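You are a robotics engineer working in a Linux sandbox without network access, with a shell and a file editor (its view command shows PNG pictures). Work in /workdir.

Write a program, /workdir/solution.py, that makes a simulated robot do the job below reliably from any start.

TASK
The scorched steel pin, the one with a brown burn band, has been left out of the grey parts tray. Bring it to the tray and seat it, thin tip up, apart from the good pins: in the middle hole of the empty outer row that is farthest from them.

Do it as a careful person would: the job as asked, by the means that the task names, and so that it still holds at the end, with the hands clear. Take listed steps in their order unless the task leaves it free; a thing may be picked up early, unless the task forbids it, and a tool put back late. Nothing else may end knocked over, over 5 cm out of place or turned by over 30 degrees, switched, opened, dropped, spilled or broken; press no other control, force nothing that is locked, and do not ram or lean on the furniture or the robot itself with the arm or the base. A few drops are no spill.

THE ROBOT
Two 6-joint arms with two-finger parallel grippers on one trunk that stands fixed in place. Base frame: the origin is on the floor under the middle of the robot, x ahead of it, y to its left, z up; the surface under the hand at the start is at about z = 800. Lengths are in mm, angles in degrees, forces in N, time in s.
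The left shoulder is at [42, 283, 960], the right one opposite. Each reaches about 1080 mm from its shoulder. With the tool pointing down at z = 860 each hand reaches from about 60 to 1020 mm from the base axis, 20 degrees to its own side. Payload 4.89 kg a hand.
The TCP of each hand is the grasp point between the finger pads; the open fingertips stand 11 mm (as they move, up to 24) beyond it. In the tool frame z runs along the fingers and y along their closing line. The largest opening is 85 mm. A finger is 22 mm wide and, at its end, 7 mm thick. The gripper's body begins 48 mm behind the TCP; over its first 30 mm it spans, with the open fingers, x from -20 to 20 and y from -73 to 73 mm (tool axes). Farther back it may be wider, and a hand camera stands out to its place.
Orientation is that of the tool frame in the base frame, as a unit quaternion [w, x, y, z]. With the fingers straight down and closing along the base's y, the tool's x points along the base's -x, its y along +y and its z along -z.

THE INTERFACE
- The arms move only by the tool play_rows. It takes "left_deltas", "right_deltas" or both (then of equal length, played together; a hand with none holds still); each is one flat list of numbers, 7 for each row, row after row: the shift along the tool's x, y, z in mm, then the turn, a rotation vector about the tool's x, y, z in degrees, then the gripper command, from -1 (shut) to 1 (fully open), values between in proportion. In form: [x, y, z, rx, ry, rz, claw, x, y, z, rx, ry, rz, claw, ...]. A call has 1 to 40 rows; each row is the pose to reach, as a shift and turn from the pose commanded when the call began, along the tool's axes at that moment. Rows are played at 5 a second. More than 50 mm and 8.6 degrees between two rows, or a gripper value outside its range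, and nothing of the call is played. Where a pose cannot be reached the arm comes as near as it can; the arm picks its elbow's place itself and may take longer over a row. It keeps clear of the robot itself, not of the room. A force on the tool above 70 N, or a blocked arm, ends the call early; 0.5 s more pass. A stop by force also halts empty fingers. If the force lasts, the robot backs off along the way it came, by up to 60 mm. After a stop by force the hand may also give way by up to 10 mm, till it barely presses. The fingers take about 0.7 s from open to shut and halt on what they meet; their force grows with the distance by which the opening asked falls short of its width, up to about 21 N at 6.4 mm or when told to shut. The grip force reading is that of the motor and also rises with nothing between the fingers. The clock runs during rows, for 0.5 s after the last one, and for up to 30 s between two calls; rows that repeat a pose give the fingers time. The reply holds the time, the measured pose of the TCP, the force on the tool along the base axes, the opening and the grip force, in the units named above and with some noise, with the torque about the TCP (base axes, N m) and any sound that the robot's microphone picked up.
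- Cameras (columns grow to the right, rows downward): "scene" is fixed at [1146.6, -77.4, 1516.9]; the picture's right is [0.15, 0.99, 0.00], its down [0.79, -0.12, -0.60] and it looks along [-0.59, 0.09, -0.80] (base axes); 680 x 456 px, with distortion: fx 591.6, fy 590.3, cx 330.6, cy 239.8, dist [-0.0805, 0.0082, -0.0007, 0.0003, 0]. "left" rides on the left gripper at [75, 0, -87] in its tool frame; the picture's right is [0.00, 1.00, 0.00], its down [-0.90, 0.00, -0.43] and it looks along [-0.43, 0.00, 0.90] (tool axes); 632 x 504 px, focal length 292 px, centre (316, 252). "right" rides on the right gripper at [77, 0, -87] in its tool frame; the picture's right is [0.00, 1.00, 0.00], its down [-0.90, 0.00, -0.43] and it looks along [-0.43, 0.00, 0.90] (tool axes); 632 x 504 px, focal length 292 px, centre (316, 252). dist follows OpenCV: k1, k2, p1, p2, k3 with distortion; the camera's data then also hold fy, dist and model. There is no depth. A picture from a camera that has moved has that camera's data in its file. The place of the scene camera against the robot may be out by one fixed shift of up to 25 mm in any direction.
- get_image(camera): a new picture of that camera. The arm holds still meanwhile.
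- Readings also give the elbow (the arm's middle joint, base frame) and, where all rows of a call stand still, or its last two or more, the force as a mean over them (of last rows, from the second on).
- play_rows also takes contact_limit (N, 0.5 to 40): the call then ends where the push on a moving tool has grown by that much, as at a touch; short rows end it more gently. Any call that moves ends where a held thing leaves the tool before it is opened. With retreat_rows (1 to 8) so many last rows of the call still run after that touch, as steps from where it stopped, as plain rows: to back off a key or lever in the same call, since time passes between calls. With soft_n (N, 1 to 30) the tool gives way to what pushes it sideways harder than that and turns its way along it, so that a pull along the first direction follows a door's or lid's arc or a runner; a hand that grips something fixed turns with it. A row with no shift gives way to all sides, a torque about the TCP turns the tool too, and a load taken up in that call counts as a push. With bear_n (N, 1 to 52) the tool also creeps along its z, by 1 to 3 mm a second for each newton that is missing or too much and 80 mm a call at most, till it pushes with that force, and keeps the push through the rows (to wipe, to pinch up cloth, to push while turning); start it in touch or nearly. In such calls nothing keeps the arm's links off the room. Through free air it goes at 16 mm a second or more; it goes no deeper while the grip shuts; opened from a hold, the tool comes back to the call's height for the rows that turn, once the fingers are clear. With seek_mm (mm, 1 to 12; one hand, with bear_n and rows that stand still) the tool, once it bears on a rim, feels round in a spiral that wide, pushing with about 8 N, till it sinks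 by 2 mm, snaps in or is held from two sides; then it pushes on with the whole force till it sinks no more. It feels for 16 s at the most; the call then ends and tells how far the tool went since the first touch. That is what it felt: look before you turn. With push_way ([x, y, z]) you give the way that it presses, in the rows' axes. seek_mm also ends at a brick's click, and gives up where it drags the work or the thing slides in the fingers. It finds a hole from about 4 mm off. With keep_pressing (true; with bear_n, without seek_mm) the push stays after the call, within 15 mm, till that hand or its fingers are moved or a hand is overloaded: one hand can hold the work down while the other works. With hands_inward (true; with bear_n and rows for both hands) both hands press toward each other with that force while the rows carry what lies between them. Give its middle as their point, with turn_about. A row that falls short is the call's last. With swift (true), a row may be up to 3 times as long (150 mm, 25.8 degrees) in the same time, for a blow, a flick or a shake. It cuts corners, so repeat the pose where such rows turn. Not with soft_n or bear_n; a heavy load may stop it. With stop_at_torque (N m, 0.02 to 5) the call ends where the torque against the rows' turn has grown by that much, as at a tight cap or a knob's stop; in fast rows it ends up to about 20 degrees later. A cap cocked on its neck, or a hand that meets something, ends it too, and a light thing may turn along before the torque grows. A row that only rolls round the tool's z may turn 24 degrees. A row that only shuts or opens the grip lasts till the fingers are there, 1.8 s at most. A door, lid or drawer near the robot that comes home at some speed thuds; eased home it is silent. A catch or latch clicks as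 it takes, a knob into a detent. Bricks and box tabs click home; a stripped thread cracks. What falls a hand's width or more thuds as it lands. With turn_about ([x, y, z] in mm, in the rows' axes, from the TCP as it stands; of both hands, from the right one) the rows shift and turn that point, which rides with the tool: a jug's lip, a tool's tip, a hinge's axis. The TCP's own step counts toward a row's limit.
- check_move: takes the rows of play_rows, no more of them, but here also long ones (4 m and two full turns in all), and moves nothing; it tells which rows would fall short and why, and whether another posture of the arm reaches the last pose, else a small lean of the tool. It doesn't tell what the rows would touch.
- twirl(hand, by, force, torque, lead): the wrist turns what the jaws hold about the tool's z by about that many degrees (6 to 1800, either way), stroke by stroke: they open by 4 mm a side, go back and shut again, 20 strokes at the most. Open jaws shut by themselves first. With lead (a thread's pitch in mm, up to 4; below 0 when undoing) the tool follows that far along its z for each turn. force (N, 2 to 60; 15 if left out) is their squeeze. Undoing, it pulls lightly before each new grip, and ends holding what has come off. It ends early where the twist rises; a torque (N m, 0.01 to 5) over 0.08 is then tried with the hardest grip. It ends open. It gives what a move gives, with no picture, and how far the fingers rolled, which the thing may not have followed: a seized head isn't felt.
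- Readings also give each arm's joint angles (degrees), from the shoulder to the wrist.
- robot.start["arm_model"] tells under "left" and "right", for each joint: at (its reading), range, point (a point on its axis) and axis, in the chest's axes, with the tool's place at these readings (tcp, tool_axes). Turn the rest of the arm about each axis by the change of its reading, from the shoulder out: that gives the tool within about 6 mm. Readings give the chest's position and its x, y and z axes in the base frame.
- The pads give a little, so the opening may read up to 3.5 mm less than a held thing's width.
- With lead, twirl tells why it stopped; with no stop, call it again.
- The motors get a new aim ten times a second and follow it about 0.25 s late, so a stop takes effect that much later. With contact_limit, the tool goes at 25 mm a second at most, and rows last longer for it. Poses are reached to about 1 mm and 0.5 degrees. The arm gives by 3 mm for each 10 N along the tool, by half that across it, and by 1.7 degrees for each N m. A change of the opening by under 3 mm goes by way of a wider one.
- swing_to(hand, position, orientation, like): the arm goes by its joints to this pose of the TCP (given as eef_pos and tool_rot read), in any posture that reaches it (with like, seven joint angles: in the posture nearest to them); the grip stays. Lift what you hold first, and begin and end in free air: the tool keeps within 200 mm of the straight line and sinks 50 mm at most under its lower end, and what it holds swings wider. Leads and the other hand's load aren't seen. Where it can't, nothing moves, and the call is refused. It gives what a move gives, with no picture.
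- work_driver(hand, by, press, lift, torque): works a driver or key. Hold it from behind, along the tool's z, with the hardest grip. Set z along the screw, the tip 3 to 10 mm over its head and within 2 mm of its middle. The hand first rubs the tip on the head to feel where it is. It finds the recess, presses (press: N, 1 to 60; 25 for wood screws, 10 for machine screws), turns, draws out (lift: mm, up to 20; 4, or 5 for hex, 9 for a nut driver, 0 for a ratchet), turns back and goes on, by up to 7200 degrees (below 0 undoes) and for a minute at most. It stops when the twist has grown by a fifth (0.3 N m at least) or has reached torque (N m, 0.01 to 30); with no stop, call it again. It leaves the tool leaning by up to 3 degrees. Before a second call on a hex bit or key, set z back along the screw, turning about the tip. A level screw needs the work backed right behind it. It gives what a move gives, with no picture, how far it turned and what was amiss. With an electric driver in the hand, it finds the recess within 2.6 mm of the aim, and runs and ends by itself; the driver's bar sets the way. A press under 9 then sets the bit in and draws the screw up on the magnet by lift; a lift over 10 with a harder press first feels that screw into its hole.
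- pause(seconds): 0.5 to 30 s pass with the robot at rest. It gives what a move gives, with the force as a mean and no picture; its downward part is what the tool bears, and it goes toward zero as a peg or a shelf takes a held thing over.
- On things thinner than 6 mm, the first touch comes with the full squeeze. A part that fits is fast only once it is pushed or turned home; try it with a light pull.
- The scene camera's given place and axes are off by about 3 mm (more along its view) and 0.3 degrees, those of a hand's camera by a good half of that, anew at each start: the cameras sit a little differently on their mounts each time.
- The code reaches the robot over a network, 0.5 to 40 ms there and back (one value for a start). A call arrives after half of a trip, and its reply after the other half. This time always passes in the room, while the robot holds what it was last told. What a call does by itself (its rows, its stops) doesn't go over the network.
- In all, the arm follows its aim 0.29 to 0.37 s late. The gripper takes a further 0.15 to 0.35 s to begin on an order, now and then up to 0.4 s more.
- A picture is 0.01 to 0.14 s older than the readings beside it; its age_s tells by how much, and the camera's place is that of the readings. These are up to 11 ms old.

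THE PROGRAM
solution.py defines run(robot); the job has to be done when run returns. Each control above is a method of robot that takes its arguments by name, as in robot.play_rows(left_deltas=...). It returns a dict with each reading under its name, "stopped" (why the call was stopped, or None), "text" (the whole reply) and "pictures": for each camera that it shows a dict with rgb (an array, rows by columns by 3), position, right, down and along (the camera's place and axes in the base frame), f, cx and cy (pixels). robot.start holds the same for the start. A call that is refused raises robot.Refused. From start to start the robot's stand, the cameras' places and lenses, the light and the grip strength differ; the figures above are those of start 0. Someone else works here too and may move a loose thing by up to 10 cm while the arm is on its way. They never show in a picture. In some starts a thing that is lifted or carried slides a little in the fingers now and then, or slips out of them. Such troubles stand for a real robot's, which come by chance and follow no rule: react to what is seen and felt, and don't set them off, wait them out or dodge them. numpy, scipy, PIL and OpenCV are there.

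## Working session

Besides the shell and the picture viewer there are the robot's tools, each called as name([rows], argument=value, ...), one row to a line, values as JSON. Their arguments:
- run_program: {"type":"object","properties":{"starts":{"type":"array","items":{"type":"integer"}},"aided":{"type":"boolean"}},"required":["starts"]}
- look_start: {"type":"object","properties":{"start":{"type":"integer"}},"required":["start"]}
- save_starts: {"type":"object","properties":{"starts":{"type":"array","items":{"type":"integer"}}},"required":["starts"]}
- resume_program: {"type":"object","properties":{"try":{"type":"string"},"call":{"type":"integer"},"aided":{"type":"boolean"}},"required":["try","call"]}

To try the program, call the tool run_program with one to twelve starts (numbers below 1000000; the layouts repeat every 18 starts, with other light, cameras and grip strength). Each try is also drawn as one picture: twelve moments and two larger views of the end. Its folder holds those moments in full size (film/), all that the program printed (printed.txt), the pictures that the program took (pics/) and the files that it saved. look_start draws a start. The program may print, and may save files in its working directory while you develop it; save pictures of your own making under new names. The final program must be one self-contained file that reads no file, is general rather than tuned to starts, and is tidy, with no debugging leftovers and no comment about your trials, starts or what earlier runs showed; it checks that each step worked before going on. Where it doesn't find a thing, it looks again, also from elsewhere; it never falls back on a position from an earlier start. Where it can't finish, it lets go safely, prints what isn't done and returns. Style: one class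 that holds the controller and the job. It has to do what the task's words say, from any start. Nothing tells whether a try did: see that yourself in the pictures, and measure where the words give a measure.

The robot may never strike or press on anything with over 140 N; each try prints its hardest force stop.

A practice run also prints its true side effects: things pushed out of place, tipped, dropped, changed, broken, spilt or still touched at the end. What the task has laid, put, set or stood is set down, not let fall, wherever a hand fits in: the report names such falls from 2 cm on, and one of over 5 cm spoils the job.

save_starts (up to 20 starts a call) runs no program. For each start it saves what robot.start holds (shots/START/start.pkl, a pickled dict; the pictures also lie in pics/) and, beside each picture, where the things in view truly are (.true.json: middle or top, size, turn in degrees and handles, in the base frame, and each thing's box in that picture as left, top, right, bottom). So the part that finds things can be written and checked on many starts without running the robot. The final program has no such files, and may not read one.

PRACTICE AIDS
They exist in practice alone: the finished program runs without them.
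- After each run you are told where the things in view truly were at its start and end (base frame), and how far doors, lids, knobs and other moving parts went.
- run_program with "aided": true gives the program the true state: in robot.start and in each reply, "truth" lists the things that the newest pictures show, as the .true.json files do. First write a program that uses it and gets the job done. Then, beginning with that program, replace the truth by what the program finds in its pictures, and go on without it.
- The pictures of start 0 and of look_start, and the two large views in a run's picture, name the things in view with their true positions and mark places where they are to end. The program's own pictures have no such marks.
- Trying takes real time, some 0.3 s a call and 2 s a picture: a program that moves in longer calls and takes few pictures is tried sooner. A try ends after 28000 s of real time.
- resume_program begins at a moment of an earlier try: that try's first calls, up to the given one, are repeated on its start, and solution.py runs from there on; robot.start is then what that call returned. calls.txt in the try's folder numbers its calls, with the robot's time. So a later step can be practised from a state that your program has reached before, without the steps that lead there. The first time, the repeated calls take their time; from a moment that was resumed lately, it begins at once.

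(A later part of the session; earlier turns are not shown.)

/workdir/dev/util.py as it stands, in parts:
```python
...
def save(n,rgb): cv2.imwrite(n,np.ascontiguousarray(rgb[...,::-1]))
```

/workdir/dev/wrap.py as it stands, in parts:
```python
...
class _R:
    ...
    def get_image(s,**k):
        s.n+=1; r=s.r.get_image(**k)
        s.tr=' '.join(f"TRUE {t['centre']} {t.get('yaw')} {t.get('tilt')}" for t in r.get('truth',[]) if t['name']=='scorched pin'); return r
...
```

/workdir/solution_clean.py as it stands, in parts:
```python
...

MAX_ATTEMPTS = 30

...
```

run_program(starts=[600,601,602,603,604,605,606,607,608,609,610,611])

```text
start 600: the program ran to its end; ended at 58 s after 30 calls; force stops 0; side effects: none; picture: runs/027_start600/film.png
truly, at the start (base frame, mm): scorched pin middle [798.0, 150.0, 806.0], turned -90.0 degrees; tray front row centre hole top [875.0, -126.0, 823.0], turned -89.0 degrees; pin rack middle [765.0, 270.0, 812.0], turned -90.0 degrees; sponge middle [420.0, -590.0, 816.0]
truly, at the end (base frame, mm): scorched pin middle [875.0, -126.0, 855.0], turned -12.0 degrees; tray front row centre hole top [875.0, -126.0, 823.0], turned -89.0 degrees; parts tray middle [1002.0, -119.0, 820.0], turned -89.0 degrees; steel pin middle [1065.0, -62.0, 855.0], turned 78.0 degrees; steel pin middle [1065.0, -82.0, 855.0], turned 115.0 degrees; steel pin middle [1065.0, -42.0, 855.0], turned 41.0 degrees; steel pin middle [1066.0, -103.0, 855.0], turned 152.0 degrees; steel pin middle [1064.0, -21.0, 855.0], turned 4.0 degrees; steel pin middle [1066.0, -123.0, 855.0], turned -171.0 degrees; steel pin middle [1067.0, -143.0, 855.0], turned -134.0 degrees; steel pin middle [1097.0, -61.0, 855.0],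 turned 68.0 degrees; steel pin middle [1097.0, -82.0, 855.0], turned 105.0 degrees; steel pin middle [1098.0, -102.0, 855.0], turned 142.0 degrees; steel pin middle [1098.0, -122.0, 855.0], turned 179.0 degrees; steel pin middle [1098.0, -143.0, 855.0], turned -144.0 degrees; steel pin middle [1099.0, -163.0, 855.0], turned -107.0 degrees
The scorched pin is seated, tip up, in the middle of the outer row.

start 601: the program ran to its end; ended at 84 s after 43 calls; force stops 0; side effects: none; picture: runs/027_start601/film.png
truly, at the start (base frame, mm): scorched pin middle [848.0, 100.0, 806.0], turned -90.0 degrees; tray front row centre hole top [925.0, -176.0, 823.0], turned -89.0 degrees; pin rack middle [815.0, 220.0, 812.0], turned -90.0 degrees
truly, at the end (base frame, mm): scorched pin middle [926.0, -177.0, 855.0], turned 14.0 degrees; tray front row centre hole top [925.0, -176.0, 823.0], turned -89.0 degrees; parts tray middle [1052.0, -169.0, 820.0], turned -89.0 degrees; pin rack middle [815.0, 220.0, 812.0], turned -90.0 degrees; steel pin middle [1115.0, -112.0, 855.0], turned 78.0 degrees; steel pin middle [1115.0, -132.0, 855.0], turned 115.0 degrees; steel pin middle [1115.0, -92.0, 855.0], turned 41.0 degrees; steel pin middle [1116.0, -153.0, 855.0], turned 152.0 degrees; steel pin middle [1114.0, -71.0, 855.0], turned 4.0 degrees; steel pin middle [1116.0, -173.0, 855.0], turned -171.0 degrees; steel pin middle [1116.0, -193.0, 855.0], turned -134.0 degrees; steel pin middle [1147.0, -111.0, 855.0], turned 68.0 degrees; steel pin middle [1147.0, -132.0, 855.0], turned 105.0 degrees; steel pin middle [1147.0, -91.0, 855.0], turned 31.0 degrees; steel pin middle [1148.0, -152.0, 855.0], turned 142.0 degrees; steel pin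 middle [1146.0, -71.0, 855.0], turned -6.0 degrees
Setback: the pin slipped out of the fingers
The scorched pin is seated, tip up, in the middle of the outer row.

start 602: the program ran to its end; ended at 80 s after 43 calls; force stops 0; side effects: none; picture: runs/027_start602/film.png
truly, at the start (base frame, mm): scorched pin middle [848.0, 150.0, 806.0], turned -90.0 degrees; tray front row centre hole top [925.0, -126.0, 823.0], turned -89.0 degrees; pin rack middle [815.0, 270.0, 812.0], turned -90.0 degrees; sponge middle [470.0, -590.0, 816.0]
truly, at the end (base frame, mm): scorched pin middle [926.0, -125.0, 855.0], turned -159.0 degrees; tray front row centre hole top [925.0, -126.0, 823.0], turned -89.0 degrees; parts tray middle [1052.0, -119.0, 820.0], turned -89.0 degrees; steel pin middle [1115.0, -62.0, 855.0], turned 78.0 degrees; steel pin middle [1115.0, -82.0, 855.0], turned 115.0 degrees; steel pin middle [1115.0, -42.0, 855.0], turned 41.0 degrees; steel pin middle [1116.0, -103.0, 855.0], turned 152.0 degrees; pin rack middle [815.0, 270.0, 812.0], turned -90.0 degrees; steel pin middle [1114.0, -21.0, 855.0], turned 4.0 degrees; steel pin middle [1116.0, -123.0, 855.0], turned -171.0 degrees; steel pin middle [1117.0, -143.0, 855.0], turned -134.0 degrees; steel pin middle [1147.0, -61.0, 855.0], turned 68.0 degrees; steel pin middle [1147.0, -82.0, 855.0], turned 105.0 degrees; steel pin middle [1148.0, -102.0, 855.0], turned 142.0 degrees; steel pin middle [1148.0, -122.0, 855.0], turned 179.0 degrees; steel pin middle [1148.0, -143.0, 855.0], turned -144.0 degrees
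Setback: the pin doesn't show between the fingers
The scorched pin is seated, tip up, in the middle of the outer row.

start 603: the program ran to its end; ended at 56 s after 29 calls; force stops 0; side effects: none; picture: runs/027_start603/film.png
truly, at the start (base frame, mm): scorched pin middle [798.0, 150.0, 806.0], turned -90.0 degrees; tray front row centre hole top [875.0, -126.0, 823.0], turned -89.0 degrees; pin rack middle [765.0, 270.0, 812.0], turned -90.0 degrees
truly, at the end (base frame, mm): scorched pin middle [876.0, -126.0, 855.0], turned 26.0 degrees; tray front row centre hole top [875.0, -126.0, 823.0], turned -89.0 degrees; parts tray middle [1002.0, -119.0, 820.0], turned -89.0 degrees; steel pin middle [1065.0, -62.0, 855.0], turned 78.0 degrees; steel pin middle [1065.0, -82.0, 855.0], turned 115.0 degrees; steel pin middle [1065.0, -42.0, 855.0], turned 41.0 degrees; steel pin middle [1066.0, -103.0, 855.0], turned 152.0 degrees; steel pin middle [1064.0, -21.0, 855.0], turned 4.0 degrees; steel pin middle [1066.0, -123.0, 855.0], turned -171.0 degrees; steel pin middle [1067.0, -143.0, 855.0], turned -134.0 degrees; steel pin middle [1097.0, -61.0, 855.0], turned 68.0 degrees; steel pin middle [1097.0, -82.0, 855.0], turned 105.0 degrees; steel pin middle [1097.0, -41.0, 855.0], turned 31.0 degrees; steel pin middle [1098.0, -102.0, 855.0], turned 142.0 degrees; steel pin middle [1096.0, -21.0, 855.0], turned -6.0 degrees; steel pin middle [1098.0, -122.0, 855.0], turned 179.0 degrees
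The scorched pin is seated, tip up, in the middle of the outer row.

start 604: the program ran to its end; ended at 58 s after 28 calls; force stops 0; side effects: none; picture: runs/027_start604/film.png
truly, at the start (base frame, mm): scorched pin middle [847.0, 100.0, 806.0], turned -90.0 degrees; tray front row centre hole top [925.0, -176.0, 823.0], turned -89.0 degrees; pin rack middle [815.0, 220.0, 812.0], turned -90.0 degrees; trigger lock middle [1021.0, -398.0, 1209.0], turned to -0.0 degrees (shut 0.0, open 30.0); wash gun trigger middle [1015.0, -398.0, 1241.0], turned to -0.0 degrees (shut 0.0, open 14.0); spray bottle trigger middle [487.0, -746.0, 1025.0], turned to -0.0 degrees (shut 0.0, open 20.0)
truly, at the end (base frame, mm): scorched pin middle [925.0, -176.0, 855.0], turned 27.0 degrees; tray front row centre hole top [925.0, -176.0, 823.0], turned -89.0 degrees; parts tray middle [1053.0, -168.0, 820.0], turned -89.0 degrees; steel pin middle [1115.0, -112.0, 855.0], turned 78.0 degrees; steel pin middle [1115.0, -132.0, 855.0], turned 115.0 degrees; pin rack middle [815.0, 220.0, 812.0], turned -90.0 degrees; steel pin middle [1115.0, -91.0, 855.0], turned 41.0 degrees; steel pin middle [1116.0, -152.0, 855.0], turned 152.0 degrees; steel pin middle [1114.0, -71.0, 855.0], turned 4.0 degrees; steel pin middle [1116.0, -173.0, 855.0], turned -171.0 degrees; steel pin middle [1117.0, -193.0, 855.0], turned -134.0 degrees; spray bottle trigger middle [487.0, -746.0, 1025.0], turned to -0.0 degrees (shut 0.0, open 20.0); steel pin middle [1147.0, -111.0, 855.0], turned 68.0 degrees; steel pin middle [1147.0, -131.0, 855.0], turned 105.0 degrees; steel pin middle [1147.0, -91.0, 855.0], turned 31.0 degrees; steel pin middle [1148.0, -152.0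, 855.0], turned 142.0 degrees
truly, parts that move: trigger lock turns from 0 (shut) to 30 (open) degrees: -0 at the start, -0 to -0 on the way, -0 at the end; wash gun trigger turns from 0 (shut) to 14 (open) degrees: -0 at the start, -0 to -0 on the way, -0 at the end; spray bottle trigger turns from 0 (shut) to 20 (open) degrees: -0 at the start, -0 to -0 on the way, -0 at the end
The scorched pin is seated, tip up, in the middle of the outer row.

start 605: the program ran to its end; ended at 55 s after 29 calls; force stops 0; side effects: none; picture: runs/027_start605/film.png
truly, at the start (base frame, mm): scorched pin middle [848.0, 150.0, 806.0], turned -90.0 degrees; tray front row centre hole top [925.0, -126.0, 823.0], turned -89.0 degrees; pin rack middle [815.0, 270.0, 812.0], turned -90.0 degrees
truly, at the end (base frame, mm): scorched pin middle [926.0, -127.0, 855.0], turned 25.0 degrees; tray front row centre hole top [925.0, -126.0, 823.0], turned -89.0 degrees; parts tray middle [1052.0, -119.0, 820.0], turned -89.0 degrees; pin rack middle [815.0, 270.0, 812.0], turned -90.0 degrees; steel pin middle [1115.0, -62.0, 855.0], turned 78.0 degrees; steel pin middle [1115.0, -82.0, 855.0], turned 115.0 degrees; steel pin middle [1115.0, -42.0, 855.0], turned 41.0 degrees; steel pin middle [1116.0, -103.0, 855.0], turned 152.0 degrees; steel pin middle [1114.0, -21.0, 855.0], turned 4.0 degrees; steel pin middle [1116.0, -123.0, 855.0], turned -171.0 degrees; steel pin middle [1117.0, -143.0, 855.0], turned -134.0 degrees; steel pin middle [1147.0, -61.0, 855.0], turned 68.0 degrees; steel pin middle [1147.0, -82.0, 855.0], turned 105.0 degrees; steel pin middle [1147.0, -41.0, 855.0], turned 31.0 degrees; steel pin middle [1148.0, -102.0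, 855.0], turned 142.0 degrees; steel pin middle [1146.0, -21.0, 855.0], turned -6.0 degrees
The scorched pin is seated, tip up, in the middle of the outer row.

start 606: the program ran to its end; ended at 63 s after 34 calls; force stops 0; side effects: none; picture: runs/027_start606/film.png
truly, at the start (base frame, mm): scorched pin middle [797.0, 150.0, 806.0], turned -90.0 degrees; tray front row centre hole top [875.0, -126.0, 823.0], turned -89.0 degrees; pin rack middle [765.0, 270.0, 812.0], turned -90.0 degrees
truly, at the end (base frame, mm): scorched pin middle [876.0, -125.0, 855.0], turned 26.0 degrees; tray front row centre hole top [875.0, -126.0, 823.0], turned -89.0 degrees; parts tray middle [1002.0, -118.0, 820.0], turned -89.0 degrees; steel pin middle [1065.0, -62.0, 855.0], turned 78.0 degrees; steel pin middle [1065.0, -82.0, 855.0], turned 115.0 degrees; steel pin middle [1065.0, -41.0, 855.0], turned 41.0 degrees; steel pin middle [1066.0, -102.0, 855.0], turned 152.0 degrees; steel pin middle [1064.0, -21.0, 855.0], turned 4.0 degrees; steel pin middle [1066.0, -123.0, 855.0], turned -171.0 degrees; steel pin middle [1067.0, -143.0, 855.0], turned -134.0 degrees; steel pin middle [1097.0, -61.0, 855.0], turned 68.0 degrees; steel pin middle [1097.0, -81.0, 855.0], turned 105.0 degrees; steel pin middle [1097.0, -41.0, 855.0], turned 31.0 degrees; steel pin middle [1098.0, -102.0, 855.0], turned 142.0 degrees; steel pin middle [1096.0, -21.0, 855.0], turned -6.0 degrees; steel pin middle [1098.0, -122.0, 855.0], turned 179.0 degrees
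The scorched pin is seated, tip up, in the middle of the outer row.

start 607: the program ran to its end; ended at 184 s after 88 calls; force stops 0; side effects: none; picture: runs/027_start607/film.png
truly, at the start (base frame, mm): scorched pin middle [848.0, 100.0, 806.0], turned -90.0 degrees; tray front row centre hole top [925.0, -176.0, 823.0], turned -89.0 degrees; pin rack middle [815.0, 220.0, 812.0], turned -90.0 degrees
truly, at the end (base frame, mm): scorched pin middle [925.0, -177.0, 855.0], turned -32.0 degrees; tray front row centre hole top [925.0, -176.0, 823.0], turned -89.0 degrees; parts tray middle [1052.0, -169.0, 820.0], turned -89.0 degrees; pin rack middle [815.0, 220.0, 812.0], turned -90.0 degrees; steel pin middle [1115.0, -112.0, 855.0], turned 78.0 degrees; steel pin middle [1115.0, -132.0, 855.0], turned 115.0 degrees; steel pin middle [1115.0, -92.0, 855.0], turned 41.0 degrees; steel pin middle [1116.0, -153.0, 855.0], turned 152.0 degrees; steel pin middle [1114.0, -71.0, 855.0], turned 4.0 degrees; steel pin middle [1116.0, -173.0, 855.0], turned -171.0 degrees; steel pin middle [1116.0, -193.0, 855.0], turned -134.0 degrees; steel pin middle [1147.0, -111.0, 855.0], turned 68.0 degrees; steel pin middle [1147.0, -132.0, 855.0], turned 105.0 degrees; steel pin middle [1148.0, -152.0, 855.0], turned 142.0 degrees; steel pin middle [1148.0, -172.0, 855.0], turned 179.0 degrees; steel pin middle [1148.0, -193.0, 855.0], turned -144.0 degrees
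Setback: the pin slipped out of the fingers
Setback: the pin slipped out of the fingers
Setback: the pin slipped out of the fingers
The scorched pin is seated, tip up, in the middle of the outer row.

start 608: the program ran to its end; ended at 90 s after 43 calls; force stops 0; side effects: none; picture: runs/027_start608/film.png
truly, at the start (base frame, mm): scorched pin middle [848.0, 150.0, 806.0], turned -90.0 degrees; tray front row centre hole top [925.0, -126.0, 823.0], turned -89.0 degrees; pin rack middle [815.0, 270.0, 812.0], turned -90.0 degrees
truly, at the end (base frame, mm): scorched pin middle [926.0, -127.0, 855.0], turned -100.0 degrees; tray front row centre hole top [925.0, -126.0, 823.0], turned -89.0 degrees; parts tray middle [1052.0, -119.0, 820.0], turned -89.0 degrees; steel pin middle [1115.0, -62.0, 855.0], turned 78.0 degrees; steel pin middle [1115.0, -82.0, 855.0], turned 115.0 degrees; pin rack middle [815.0, 270.0, 812.0], turned -90.0 degrees; steel pin middle [1115.0, -42.0, 855.0], turned 41.0 degrees; steel pin middle [1116.0, -103.0, 855.0], turned 152.0 degrees; steel pin middle [1114.0, -21.0, 855.0], turned 4.0 degrees; steel pin middle [1116.0, -123.0, 855.0], turned -171.0 degrees; steel pin middle [1117.0, -143.0, 855.0], turned -134.0 degrees; sponge middle [470.0, -590.0, 816.0]; steel pin middle [1147.0, -61.0, 855.0], turned 68.0 degrees; steel pin middle [1147.0, -82.0, 855.0], turned 105.0 degrees; steel pin middle [1147.0, -41.0, 855.0], turned 31.0 degrees; steel pin middle [1148.0, -102.0, 855.0], turned 142.0 degrees
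Setback: the pin slipped out of the fingers
The scorched pin is seated, tip up, in the middle of the outer row.

start 609: the program ran to its end; ended at 56 s after 28 calls; force stops 0; side effects: none; picture: runs/027_start609/film.png
truly, at the start (base frame, mm): scorched pin middle [848.0, 150.0, 806.0], turned -90.0 degrees; tray front row centre hole top [925.0, -126.0, 823.0], turned -89.0 degrees; pin rack middle [815.0, 270.0, 812.0], turned -90.0 degrees
truly, at the end (base frame, mm): scorched pin middle [925.0, -127.0, 855.0], turned 27.0 degrees; tray front row centre hole top [925.0, -126.0, 823.0], turned -89.0 degrees; parts tray middle [1052.0, -119.0, 820.0], turned -89.0 degrees; steel pin middle [1115.0, -62.0, 855.0], turned 78.0 degrees; steel pin middle [1115.0, -82.0, 855.0], turned 115.0 degrees; steel pin middle [1115.0, -42.0, 855.0], turned 41.0 degrees; steel pin middle [1116.0, -103.0, 855.0], turned 152.0 degrees; pin rack middle [815.0, 270.0, 812.0], turned -90.0 degrees; steel pin middle [1114.0, -21.0, 855.0], turned 4.0 degrees; steel pin middle [1116.0, -123.0, 855.0], turned -171.0 degrees; steel pin middle [1117.0, -143.0, 855.0], turned -134.0 degrees; sponge middle [470.0, -590.0, 816.0]; steel pin middle [1147.0, -61.0, 855.0], turned 68.0 degrees; steel pin middle [1147.0, -82.0, 855.0], turned 105.0 degrees; steel pin middle [1147.0, -41.0, 855.0], turned 31.0 degrees; steel pin middle [1148.0, -102.0, 855.0], turned 142.0 degrees
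The scorched pin is seated, tip up, in the middle of the outer row.

start 610: the program ran to its end; ended at 53 s after 25 calls; force stops 0; side effects: none; picture: runs/027_start610/film.png
truly, at the start (base frame, mm): scorched pin middle [848.0, 150.0, 806.0], turned -90.0 degrees; tray front row centre hole top [925.0, -126.0, 823.0], turned -89.0 degrees; pin rack middle [815.0, 270.0, 812.0], turned -90.0 degrees; sponge middle [470.0, -590.0, 816.0]
truly, at the end (base frame, mm): scorched pin middle [925.0, -126.0, 855.0], turned 27.0 degrees; tray front row centre hole top [925.0, -126.0, 823.0], turned -89.0 degrees; parts tray middle [1052.0, -119.0, 820.0], turned -89.0 degrees; pin rack middle [815.0, 270.0, 812.0], turned -90.0 degrees; steel pin middle [1115.0, -62.0, 855.0], turned 78.0 degrees; steel pin middle [1115.0, -82.0, 855.0], turned 115.0 degrees; steel pin middle [1115.0, -42.0, 855.0], turned 41.0 degrees; steel pin middle [1116.0, -103.0, 855.0], turned 152.0 degrees; steel pin middle [1114.0, -21.0, 855.0], turned 4.0 degrees; steel pin middle [1116.0, -123.0, 855.0], turned -171.0 degrees; steel pin middle [1117.0, -143.0, 855.0], turned -134.0 degrees; steel pin middle [1147.0, -61.0, 855.0], turned 68.0 degrees; steel pin middle [1147.0, -82.0, 855.0], turned 105.0 degrees; steel pin middle [1148.0, -102.0, 855.0], turned 142.0 degrees; steel pin middle [1148.0, -122.0, 855.0], turned 179.0 degrees; steel pin middle [1148.0, -143.0, 855.0], turned -144.0 degrees
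truly, parts that move: trigger lock turns from 0 (shut) to 30 (open) degrees: -0 at the start, -0 to -0 on the way, -0 at the end; wash gun trigger turns from 0 (shut) to 14 (open) degrees: -0 at the start, -0 to -0 on the way, -0 at the end
The scorched pin is seated, tip up, in the middle of the outer row.

start 611: the program ran to its end; ended at 491 s after 269 calls; force stops 0; side effects: none; picture: runs/027_start611/film.png
truly, at the start (base frame, mm): scorched pin middle [848.0, 150.0, 806.0], turned -90.0 degrees; tray front row centre hole top [925.0, -126.0, 823.0], turned -89.0 degrees; pin rack middle [815.0, 270.0, 812.0], turned -90.0 degrees
truly, at the end (base frame, mm): scorched pin middle [926.0, -126.0, 855.0], turned -79.0 degrees; tray front row centre hole top [925.0, -126.0, 823.0], turned -89.0 degrees; parts tray middle [1052.0, -119.0, 820.0], turned -89.0 degrees; steel pin middle [1115.0, -62.0, 855.0], turned 78.0 degrees; steel pin middle [1115.0, -82.0, 855.0], turned 115.0 degrees; steel pin middle [1115.0, -42.0, 855.0], turned 41.0 degrees; steel pin middle [1116.0, -103.0, 855.0], turned 152.0 degrees; pin rack middle [815.0, 270.0, 812.0], turned -90.0 degrees; steel pin middle [1114.0, -21.0, 855.0], turned 4.0 degrees; steel pin middle [1116.0, -123.0, 855.0], turned -171.0 degrees; steel pin middle [1117.0, -143.0, 855.0], turned -134.0 degrees; steel pin middle [1147.0, -61.0, 855.0], turned 68.0 degrees; steel pin middle [1147.0, -82.0, 855.0], turned 105.0 degrees; steel pin middle [1147.0, -41.0, 855.0], turned 31.0 degrees; steel pin middle [1148.0, -102.0, 855.0], turned 142.0 degrees; steel pin middle [1146.0, -21.0, 855.0], turned -6.0 degrees
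Setback: the pin slipped out of the fingers
Setback: the pin slipped out of the fingers
Setback: the pin slipped out of the fingers
Setback: the pin slipped out of the fingers
Setback: the pin slipped out of the fingers
Setback: the pin slipped out of the fingers
Setback: the pin slipped out of the fingers
Setback: the pin slipped out of the fingers
Setback: the pin slipped out of the fingers
Setback: the pin slipped out of the fingers
Setback: the pin slipped out of the fingers
Setback: the pin slipped out of the fingers
Setback: the pin slipped out of the fingers
Setback: the pin slipped out of the fingers
The scorched pin is seated, tip up, in the middle of the outer row.
```

View /workdir/runs/027_start611/film.png

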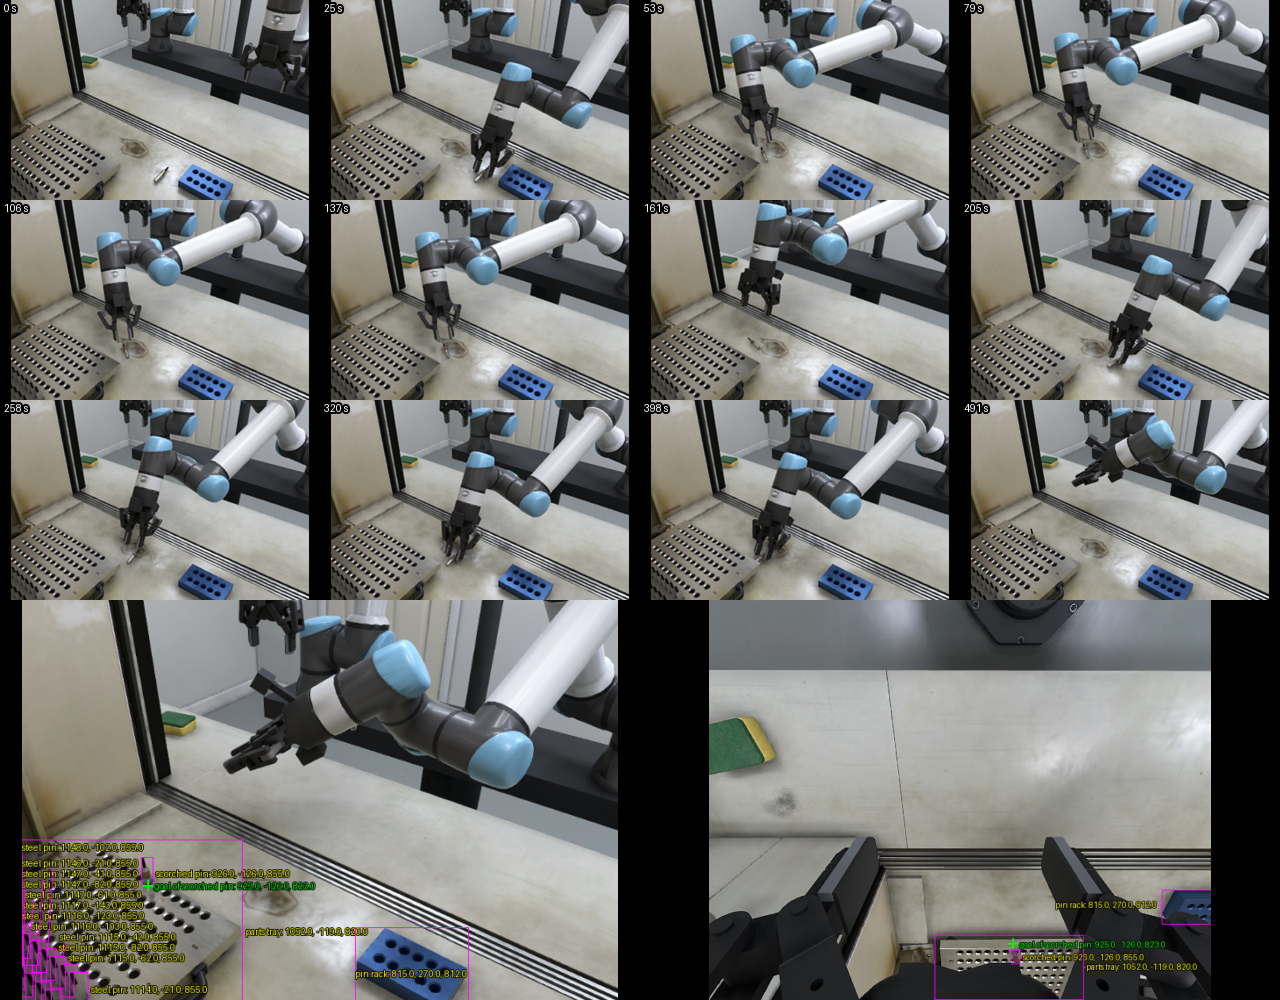

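```bash
cd /workdir && ls runs/027_start611/pics | grep left.png | tr '\n' ' '; echo; awk '{printf "%s:%s%s ", $1,$2,($4=="get_image"?"I":"")}' runs/027_start611/calls.txt; echo; for f in runs/0{14,15,18,26,27}_*/printed.txt; do n=$(grep -c "slipped out" $f); [ $n -gt 0 ] && echo -n "${f:5:12}:$n "; done; echo
```

```text
000_left.png 005_left.png 008_left.png 010_left.png 017_left.png 030_left.png 032_left.png 039_left.png 049_left.png 052_left.png 058_left.png 069_left.png 072_left.png 078_left.png 089_left.png 091_left.png 097_left.png 108_left.png 110_left.png 116_left.png 128_left.png 130_left.png 137_left.png 145_left.png 147_left.png 154_left.png 163_left.png 165_left.png 172_left.png 182_left.png 184_left.png 190_left.png 200_left.png 202_left.png 206_left.png 214_left.png 216_left.png 223_left.png 232_left.png 234_left.png 240_left.png 249_left.png 251_left.png 256_left.png 265_left.png 267_left.png 273_left.png 282_left.png 285_left.png 287_left.png 293_left.png 300_left.png 302_left.png 305_left.png 310_left.png 
1:1.5 2:2.9 3:7.2 4:7.2I 5:12.4 6:12.4I 7:17.0 8:17.0I 9:19.4 10:21.9 11:24.6 12:25.6 13:25.6I 14:27.0 15:28.0 16:29.1 17:31.3 18:32.9 19:37.5 20:39.5 21:41.3 22:45.7 23:45.7I 24:50.4 25:50.4I 26:53.0 27:55.4 28:57.9 29:58.9 30:58.9I 31:60.2 32:62.4 33:64.0 34:66.9 35:68.9 36:70.7 37:74.8 38:74.8I 39:79.2 40:79.2I 41:81.3 42:83.8 43:86.3 44:87.4 45:87.4I 46:88.8 47:89.8 48:90.9 49:93.1 50:94.7 51:96.7 52:98.6 53:101.8 54:101.8I 55:106.4 56:106.5I 57:108.9 58:111.4 59:114.1 60:115.1 61:115.1I 62:116.4 63:117.4 64:118.4 65:120.7 66:122.7 67:124.7 68:126.5 69:129.8 70:129.8I 71:134.9 72:134.9I 73:136.8 74:139.3 75:141.6 76:142.7 77:142.7I 78:144.1 79:146.5 80:148.1 81:152.7 82:154.7 83:156.5 84:161.0 85:161.0I 86:166.0 87:166.0I 88:168.4 89:170.9 90:173.4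 91:174.4 92:174.5I 93:175.8 94:178.1 95:179.7 96:184.3 97:186.3 98:188.7 99:190.7 100:192.3 101:194.0 102:194.0I 103:198.9 104:198.9I 105:201.1 106:202.1 107:204.6 108:206.8 109:207.8 110:207.8I 111:209.2 112:211.4 113:213.0 114:215.2 115:217.1 116:220.2 117:220.2I 118:224.4 119:224.4I 120:226.8 121:227.8 122:230.3 123:232.8 124:233.9 125:233.9I 126:235.2 127:237.4 128:239.1 129:242.3 130:244.3 131:246.1 132:249.6 133:249.6I 134:254.2 135:254.2I 136:256.5 137:257.5 138:260.0 139:262.6 140:263.6 141:263.6I 142:265.0 143:266.1 144:267.1 145:269.3 146:270.9 147:273.4 148:275.2 149:278.1 150:278.1I 151:283.0 152:283.1I 153:285.6 154:288.1 155:291.0 156:292.1 157:292.1I 158:293.5 159:294.5 160:295.6 161:297.8 162:299.4 163:301.4 164:303.3 165:306.2 166:306.2I 167:311.1 168:311.1I 169:314.9 170:317.5 171:318.6 172:318.6I 173:320.0 174:322.1 175:323.7 176:325.9 177:327.8 178:330.7 179:330.7I 180:335.6 181:335.6I 182:338.6 183:339.7 184:342.1 185:344.8 186:345.9 187:345.9I 188:347.3 189:349.3 190:350.9 191:353.2 192:355.3 193:357.1 194:360.4 195:360.5I 196:365.6 197:365.7I 198:368.1 199:369.1 200:371.5 201:373.9 202:375.0 203:375.0I 204:376.4 205:377.4 206:379.6 207:381.2 208:383.3 209:385.1 210:387.2 211:387.2I 212:391.0 213:391.1I 214:395.1 215:397.7 216:398.8 217:398.8I 218:400.2 219:401.2 220:402.2 221:404.5 222:406.6 223:408.6 224:410.4 225:412.4 226:412.4I 227:416.1 228:416.1I 229:418.7 230:421.1 231:423.8 232:424.8 233:424.8I 234:426.2 235:427.2 236:429.4 237:431.1 238:433.9 239:435.9 240:437.8 241:440.5 242:440.5I 243:444.1 244:444.1I 245:448.9 246:448.9I 247:451.5 248:452.5 249:454.9 250:457.6 251:458.7 252:458.7I 253:460.1 254:461.1 255:463.1 256:464.7 257:470.3 258:470.3I 259:473.8 260:473.8I 261:476.0 262:477.0 263:477.0I 264:483.2 265:485.2 266:487.0 267:488.3 268:488.3I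 269:490.8 
014_start300:3 015_start316:2 015_start321:1 015_start322:1 015_start323:2 018_start400:1 018_start403:3 018_start404:4 018_start409:3 018_start411:5 026_start500:1 026_start502:6 026_start505:1 027_start601:1 027_start607:3 027_start608:1 027_start611:14 
```

```bash
cd /workdir && cat > solution.py <<'E'
def run(robot):
    s=robot.start
    print({k:s.get(k) for k in('t','left_eef_pos','left_width','left_gripper_force','stopped')})
    print(s['text'][-500:].replace('\n',' | '))
    r=robot.get_image(camera='left')
    print([(t['name'],t['centre'],t.get('tilt')) for t in r.get('truth',[]) if t['name']=='scorched pin'])
E
python3 - <<'E'
from PIL import Image,ImageDraw
ns='017 039 058 078 097 116 137 154 172 190 206 223 240 256 273 293'.split()
W=Image.new('RGB',(8*230,2*400))
for i,n in enumerate(ns):
    im=Image.open(f'/workdir/runs/027_start611/pics/{n}_left.png').convert('RGB').crop((258,190,373,390)).resize((230,400),Image.BICUBIC)
    ImageDraw.Draw(im).text((2,2),n,fill='red'); W.paste(im,(i%8*230,i//8*400))
W.save('/workdir/dev/a.png')
E
```

```text
(no output)
```

resume_program(try="027_start611", call=19, aided=true)

```text
start 611: the program ran to its end; ended at 37 s after 1 calls; force stops 0; side effects: none; picture: runs/028_start611/film.png
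truly, at the start (base frame, mm): scorched pin middle [848.0, 150.0, 806.0], turned -90.0 degrees; tray front row centre hole top [925.0, -126.0, 823.0], turned -89.0 degrees; pin rack middle [815.0, 270.0, 812.0], turned -90.0 degrees
truly, at the end (base frame, mm): scorched pin middle [877.0, -22.0, 806.0], turned 142.0 degrees; tray front row centre hole top [925.0, -126.0, 823.0], turned -89.0 degrees; parts tray middle [1052.0, -119.0, 820.0], turned -89.0 degrees; pin rack middle [815.0, 270.0, 812.0], turned -90.0 degrees; steel pin middle [1114.0, -21.0, 855.0], turned 4.0 degrees; steel pin middle [1115.0, -42.0, 855.0], turned 41.0 degrees; steel pin middle [1115.0, -62.0, 855.0], turned 78.0 degrees; steel pin middle [1115.0, -82.0, 855.0], turned 115.0 degrees; steel pin middle [1116.0, -103.0, 855.0], turned 152.0 degrees; steel pin middle [1116.0, -123.0, 855.0], turned -171.0 degrees; steel pin middle [1146.0, 0.0, 855.0], turned -43.0 degrees; steel pin middle [1146.0, -21.0, 855.0], turned -6.0 degrees; steel pin middle [1117.0, -143.0, 855.0], turned -134.0 degrees; steel pin middle [1147.0, -41.0, 855.0], turned 31.0 degrees; steel pin middle [1147.0, -61.0, 855.0], turned 68.0 degrees; steel pin middle [1147.0, -82.0, 855.0], turned 105.0 degrees
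{'t': 37.4, 'left_eef_pos': [815.5, -3.3, 856.6], 'left_width': 0.0, 'left_gripper_force': 36.8, 'stopped': 'stopped in row 20 (left hand): the held thing left the tool; the commanded pose is now the measured one'}
ht_wrist_force: [-0.7, -0.4, 0.0] | right_ft_torque: [-0.01, -0.09, -0.03] | right_width: 85.0 | right_gripper_force: 0.1 | right_joint angles: [5.1, -8.9, 0.0, 107.7, 98.8, 90.0, 5.1] | right_elbow: [-5.4, -419.5, 1380.5] | left joints allow a turn about the tool's z of: [290.0, -60.0] | chest position: [-0.3, -0.0, 960.1] | chest axes: [[1.0, -0.0002, 0.0004], [0.0002, 1.0, 0.0001], [-0.0004, -0.0001, 1.0]] | stopped in row 20 (left hand): the held thing left the tool; the commanded pose is now the measured one
[('scorched pin', [877.0, -22.0, 806.0], 90)]
```

resume_program(try="027_start611", call=50, aided=true)

```text
start 611: the program ran to its end; ended at 96 s after 1 calls; force stops 0; side effects: none; picture: runs/029_start611/film.png
truly, at the start (base frame, mm): scorched pin middle [848.0, 150.0, 806.0], turned -90.0 degrees; tray front row centre hole top [925.0, -126.0, 823.0], turned -89.0 degrees; pin rack middle [815.0, 270.0, 812.0], turned -90.0 degrees
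truly, at the end (base frame, mm): scorched pin middle [858.0, 73.0, 806.0], turned 119.0 degrees; tray front row centre hole top [925.0, -126.0, 823.0], turned -89.0 degrees; pin rack middle [815.0, 270.0, 812.0], turned -90.0 degrees; parts tray middle [1052.0, -119.0, 820.0], turned -89.0 degrees; steel pin middle [1114.0, -21.0, 855.0], turned 4.0 degrees; steel pin middle [1115.0, -42.0, 855.0], turned 41.0 degrees; steel pin middle [1115.0, -62.0, 855.0], turned 78.0 degrees; steel pin middle [1115.0, -82.0, 855.0], turned 115.0 degrees; steel pin middle [1116.0, -103.0, 855.0], turned 152.0 degrees; steel pin middle [1146.0, 0.0, 855.0], turned -43.0 degrees; steel pin middle [1146.0, -21.0, 855.0], turned -6.0 degrees; steel pin middle [1147.0, -41.0, 855.0], turned 31.0 degrees; steel pin middle [1116.0, -123.0, 855.0], turned -171.0 degrees; steel pin middle [1147.0, -61.0, 855.0], turned 68.0 degrees; steel pin middle [1117.0, -143.0, 855.0], turned -134.0 degrees; steel pin middle [1147.0, -82.0, 855.0], turned 105.0 degrees
{'t': 95.9, 'left_eef_pos': [797.7, 42.7, 851.8], 'left_width': 0.0, 'left_gripper_force': 32.9, 'stopped': None}
.4, 67.5] | left_elbow: [358.8, 309.5, 1240.6] | right_eef_pos: [468.9, -249.0, 1077.6] | right_tool_rot: [0.0, 0.0, 1.0, 0.0] | right_wrist_force: [-0.3, -0.4, -0.3] | right_ft_torque: [-0.01, -0.05, -0.03] | right_width: 85.0 | right_gripper_force: 0.1 | right_joint angles: [5.1, -8.8, 0.0, 107.7, 98.9, 90.0, 5.1] | right_elbow: [-5.4, -419.5, 1380.5] | left joints allow a turn about the tool's z of: [240.0, -100.0] | chest position: [-0.0, 0.1, 960.1] | chest axes: [[1.0, 0.0, 0.0], [0.0, 1.0, 0.0], [0.0, 0.0, 1.0]]
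[('scorched pin', [858.0, 73.0, 806.0], 90)]
```

resume_program(try="027_start611", call=66, aided=true)

```text
start 611: the program ran to its end; ended at 124 s after 1 calls; force stops 0; side effects: none; picture: runs/030_start611/film.png
truly, at the start (base frame, mm): scorched pin middle [848.0, 150.0, 806.0], turned -90.0 degrees; tray front row centre hole top [925.0, -126.0, 823.0], turned -89.0 degrees; pin rack middle [815.0, 270.0, 812.0], turned -90.0 degrees
truly, at the end (base frame, mm): scorched pin middle [858.0, 73.0, 806.0], turned 119.0 degrees; tray front row centre hole top [925.0, -126.0, 823.0], turned -89.0 degrees; pin rack middle [815.0, 270.0, 812.0], turned -90.0 degrees; parts tray middle [1052.0, -119.0, 820.0], turned -89.0 degrees; steel pin middle [1114.0, -21.0, 855.0], turned 4.0 degrees; steel pin middle [1115.0, -42.0, 855.0], turned 41.0 degrees; steel pin middle [1115.0, -62.0, 855.0], turned 78.0 degrees; steel pin middle [1115.0, -82.0, 855.0], turned 115.0 degrees; steel pin middle [1116.0, -103.0, 855.0], turned 152.0 degrees; steel pin middle [1146.0, 0.0, 855.0], turned -43.0 degrees; steel pin middle [1146.0, -21.0, 855.0], turned -6.0 degrees; steel pin middle [1147.0, -41.0, 855.0], turned 31.0 degrees; steel pin middle [1116.0, -123.0, 855.0], turned -171.0 degrees; steel pin middle [1147.0, -61.0, 855.0], turned 68.0 degrees; steel pin middle [1117.0, -143.0, 855.0], turned -134.0 degrees; steel pin middle [1147.0, -82.0, 855.0], turned 105.0 degrees
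{'t': 123.8, 'left_eef_pos': [797.0, 43.9, 851.6], 'left_width': 0.0, 'left_gripper_force': 32.6, 'stopped': None}
.5, 67.3] | left_elbow: [357.8, 310.5, 1241.6] | right_eef_pos: [468.9, -249.0, 1077.6] | right_tool_rot: [0.0, 0.0, 1.0, 0.0] | right_wrist_force: [-0.3, -0.4, -0.3] | right_ft_torque: [-0.01, -0.05, -0.03] | right_width: 85.0 | right_gripper_force: 0.1 | right_joint angles: [5.1, -8.8, 0.0, 107.7, 98.9, 90.0, 5.1] | right_elbow: [-5.4, -419.5, 1380.5] | left joints allow a turn about the tool's z of: [240.0, -100.0] | chest position: [-0.0, 0.1, 960.1] | chest axes: [[1.0, 0.0, 0.0], [0.0, 1.0, 0.0], [0.0, 0.0, 1.0]]
[('scorched pin', [858.0, 73.0, 806.0], 90)]
```

```bash
cd /workdir && cp solution_clean.py solution.py && md5sum solution.py
```

```text
e37f126b2070053a4ccbee6cd81aec2d  solution.py
```

View /workdir/dev/a.png

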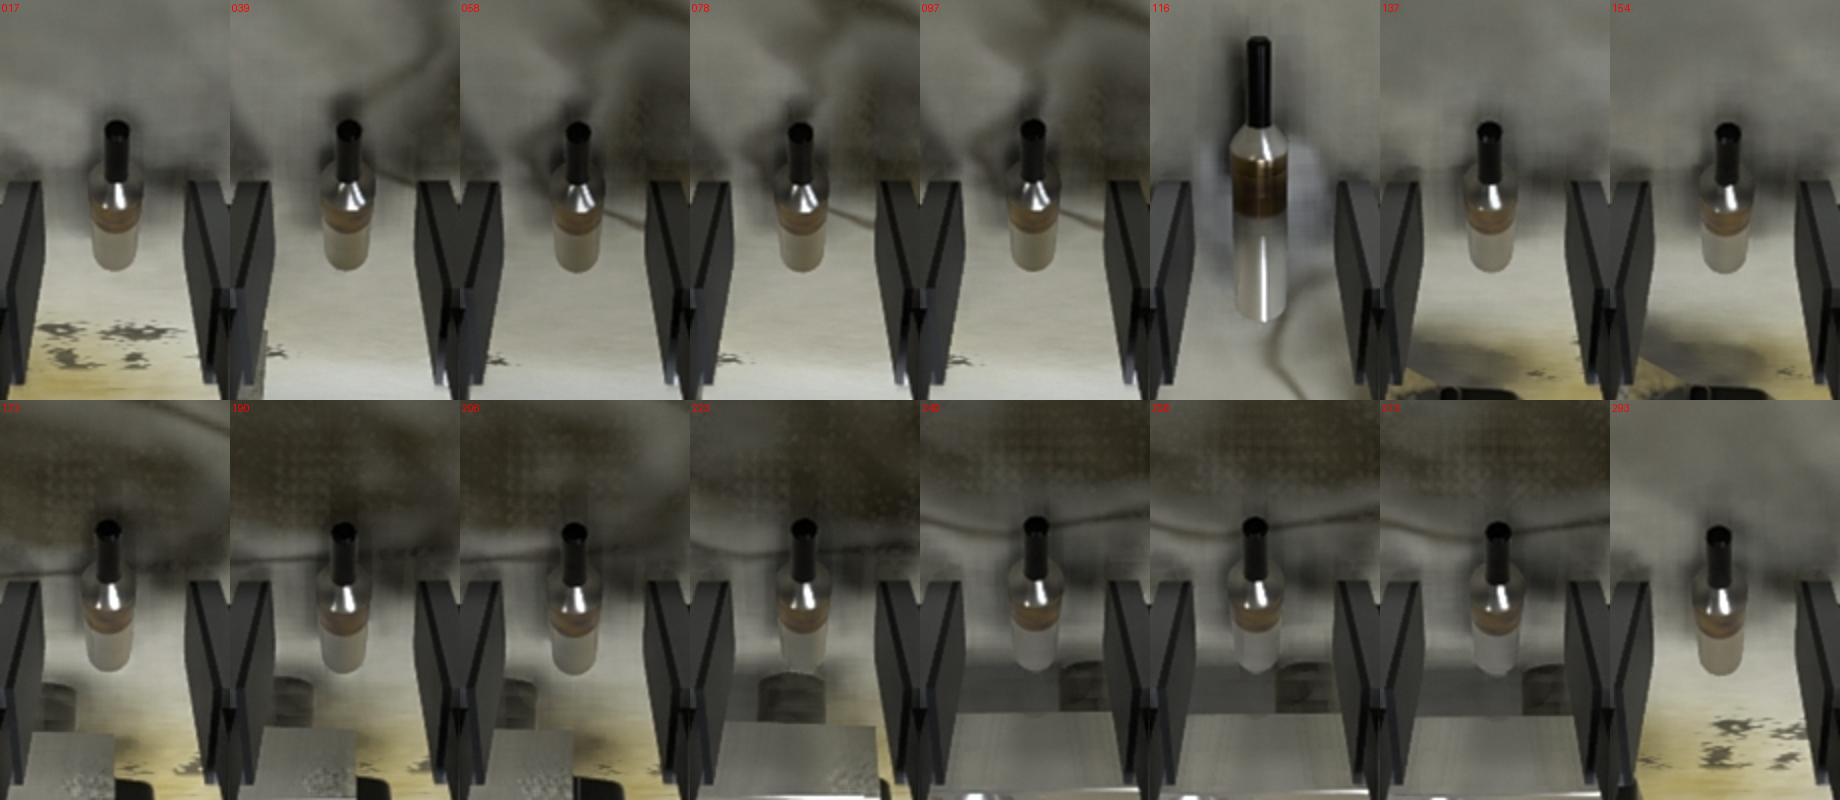

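```bash
cd /workdir && sed -i 's/^MAX_ATTEMPTS = 30$/MAX_ATTEMPTS = 60/' solution_clean.py && cp solution_clean.py solution.py && cp solution.py dev/final_v20.py && diff dev/final_v19.py solution.py; md5sum solution.py
```

```text
47c47
< MAX_ATTEMPTS = 30
---
> MAX_ATTEMPTS = 60
8a516aa906e54df99f84b3a246aa07d6  solution.py
```

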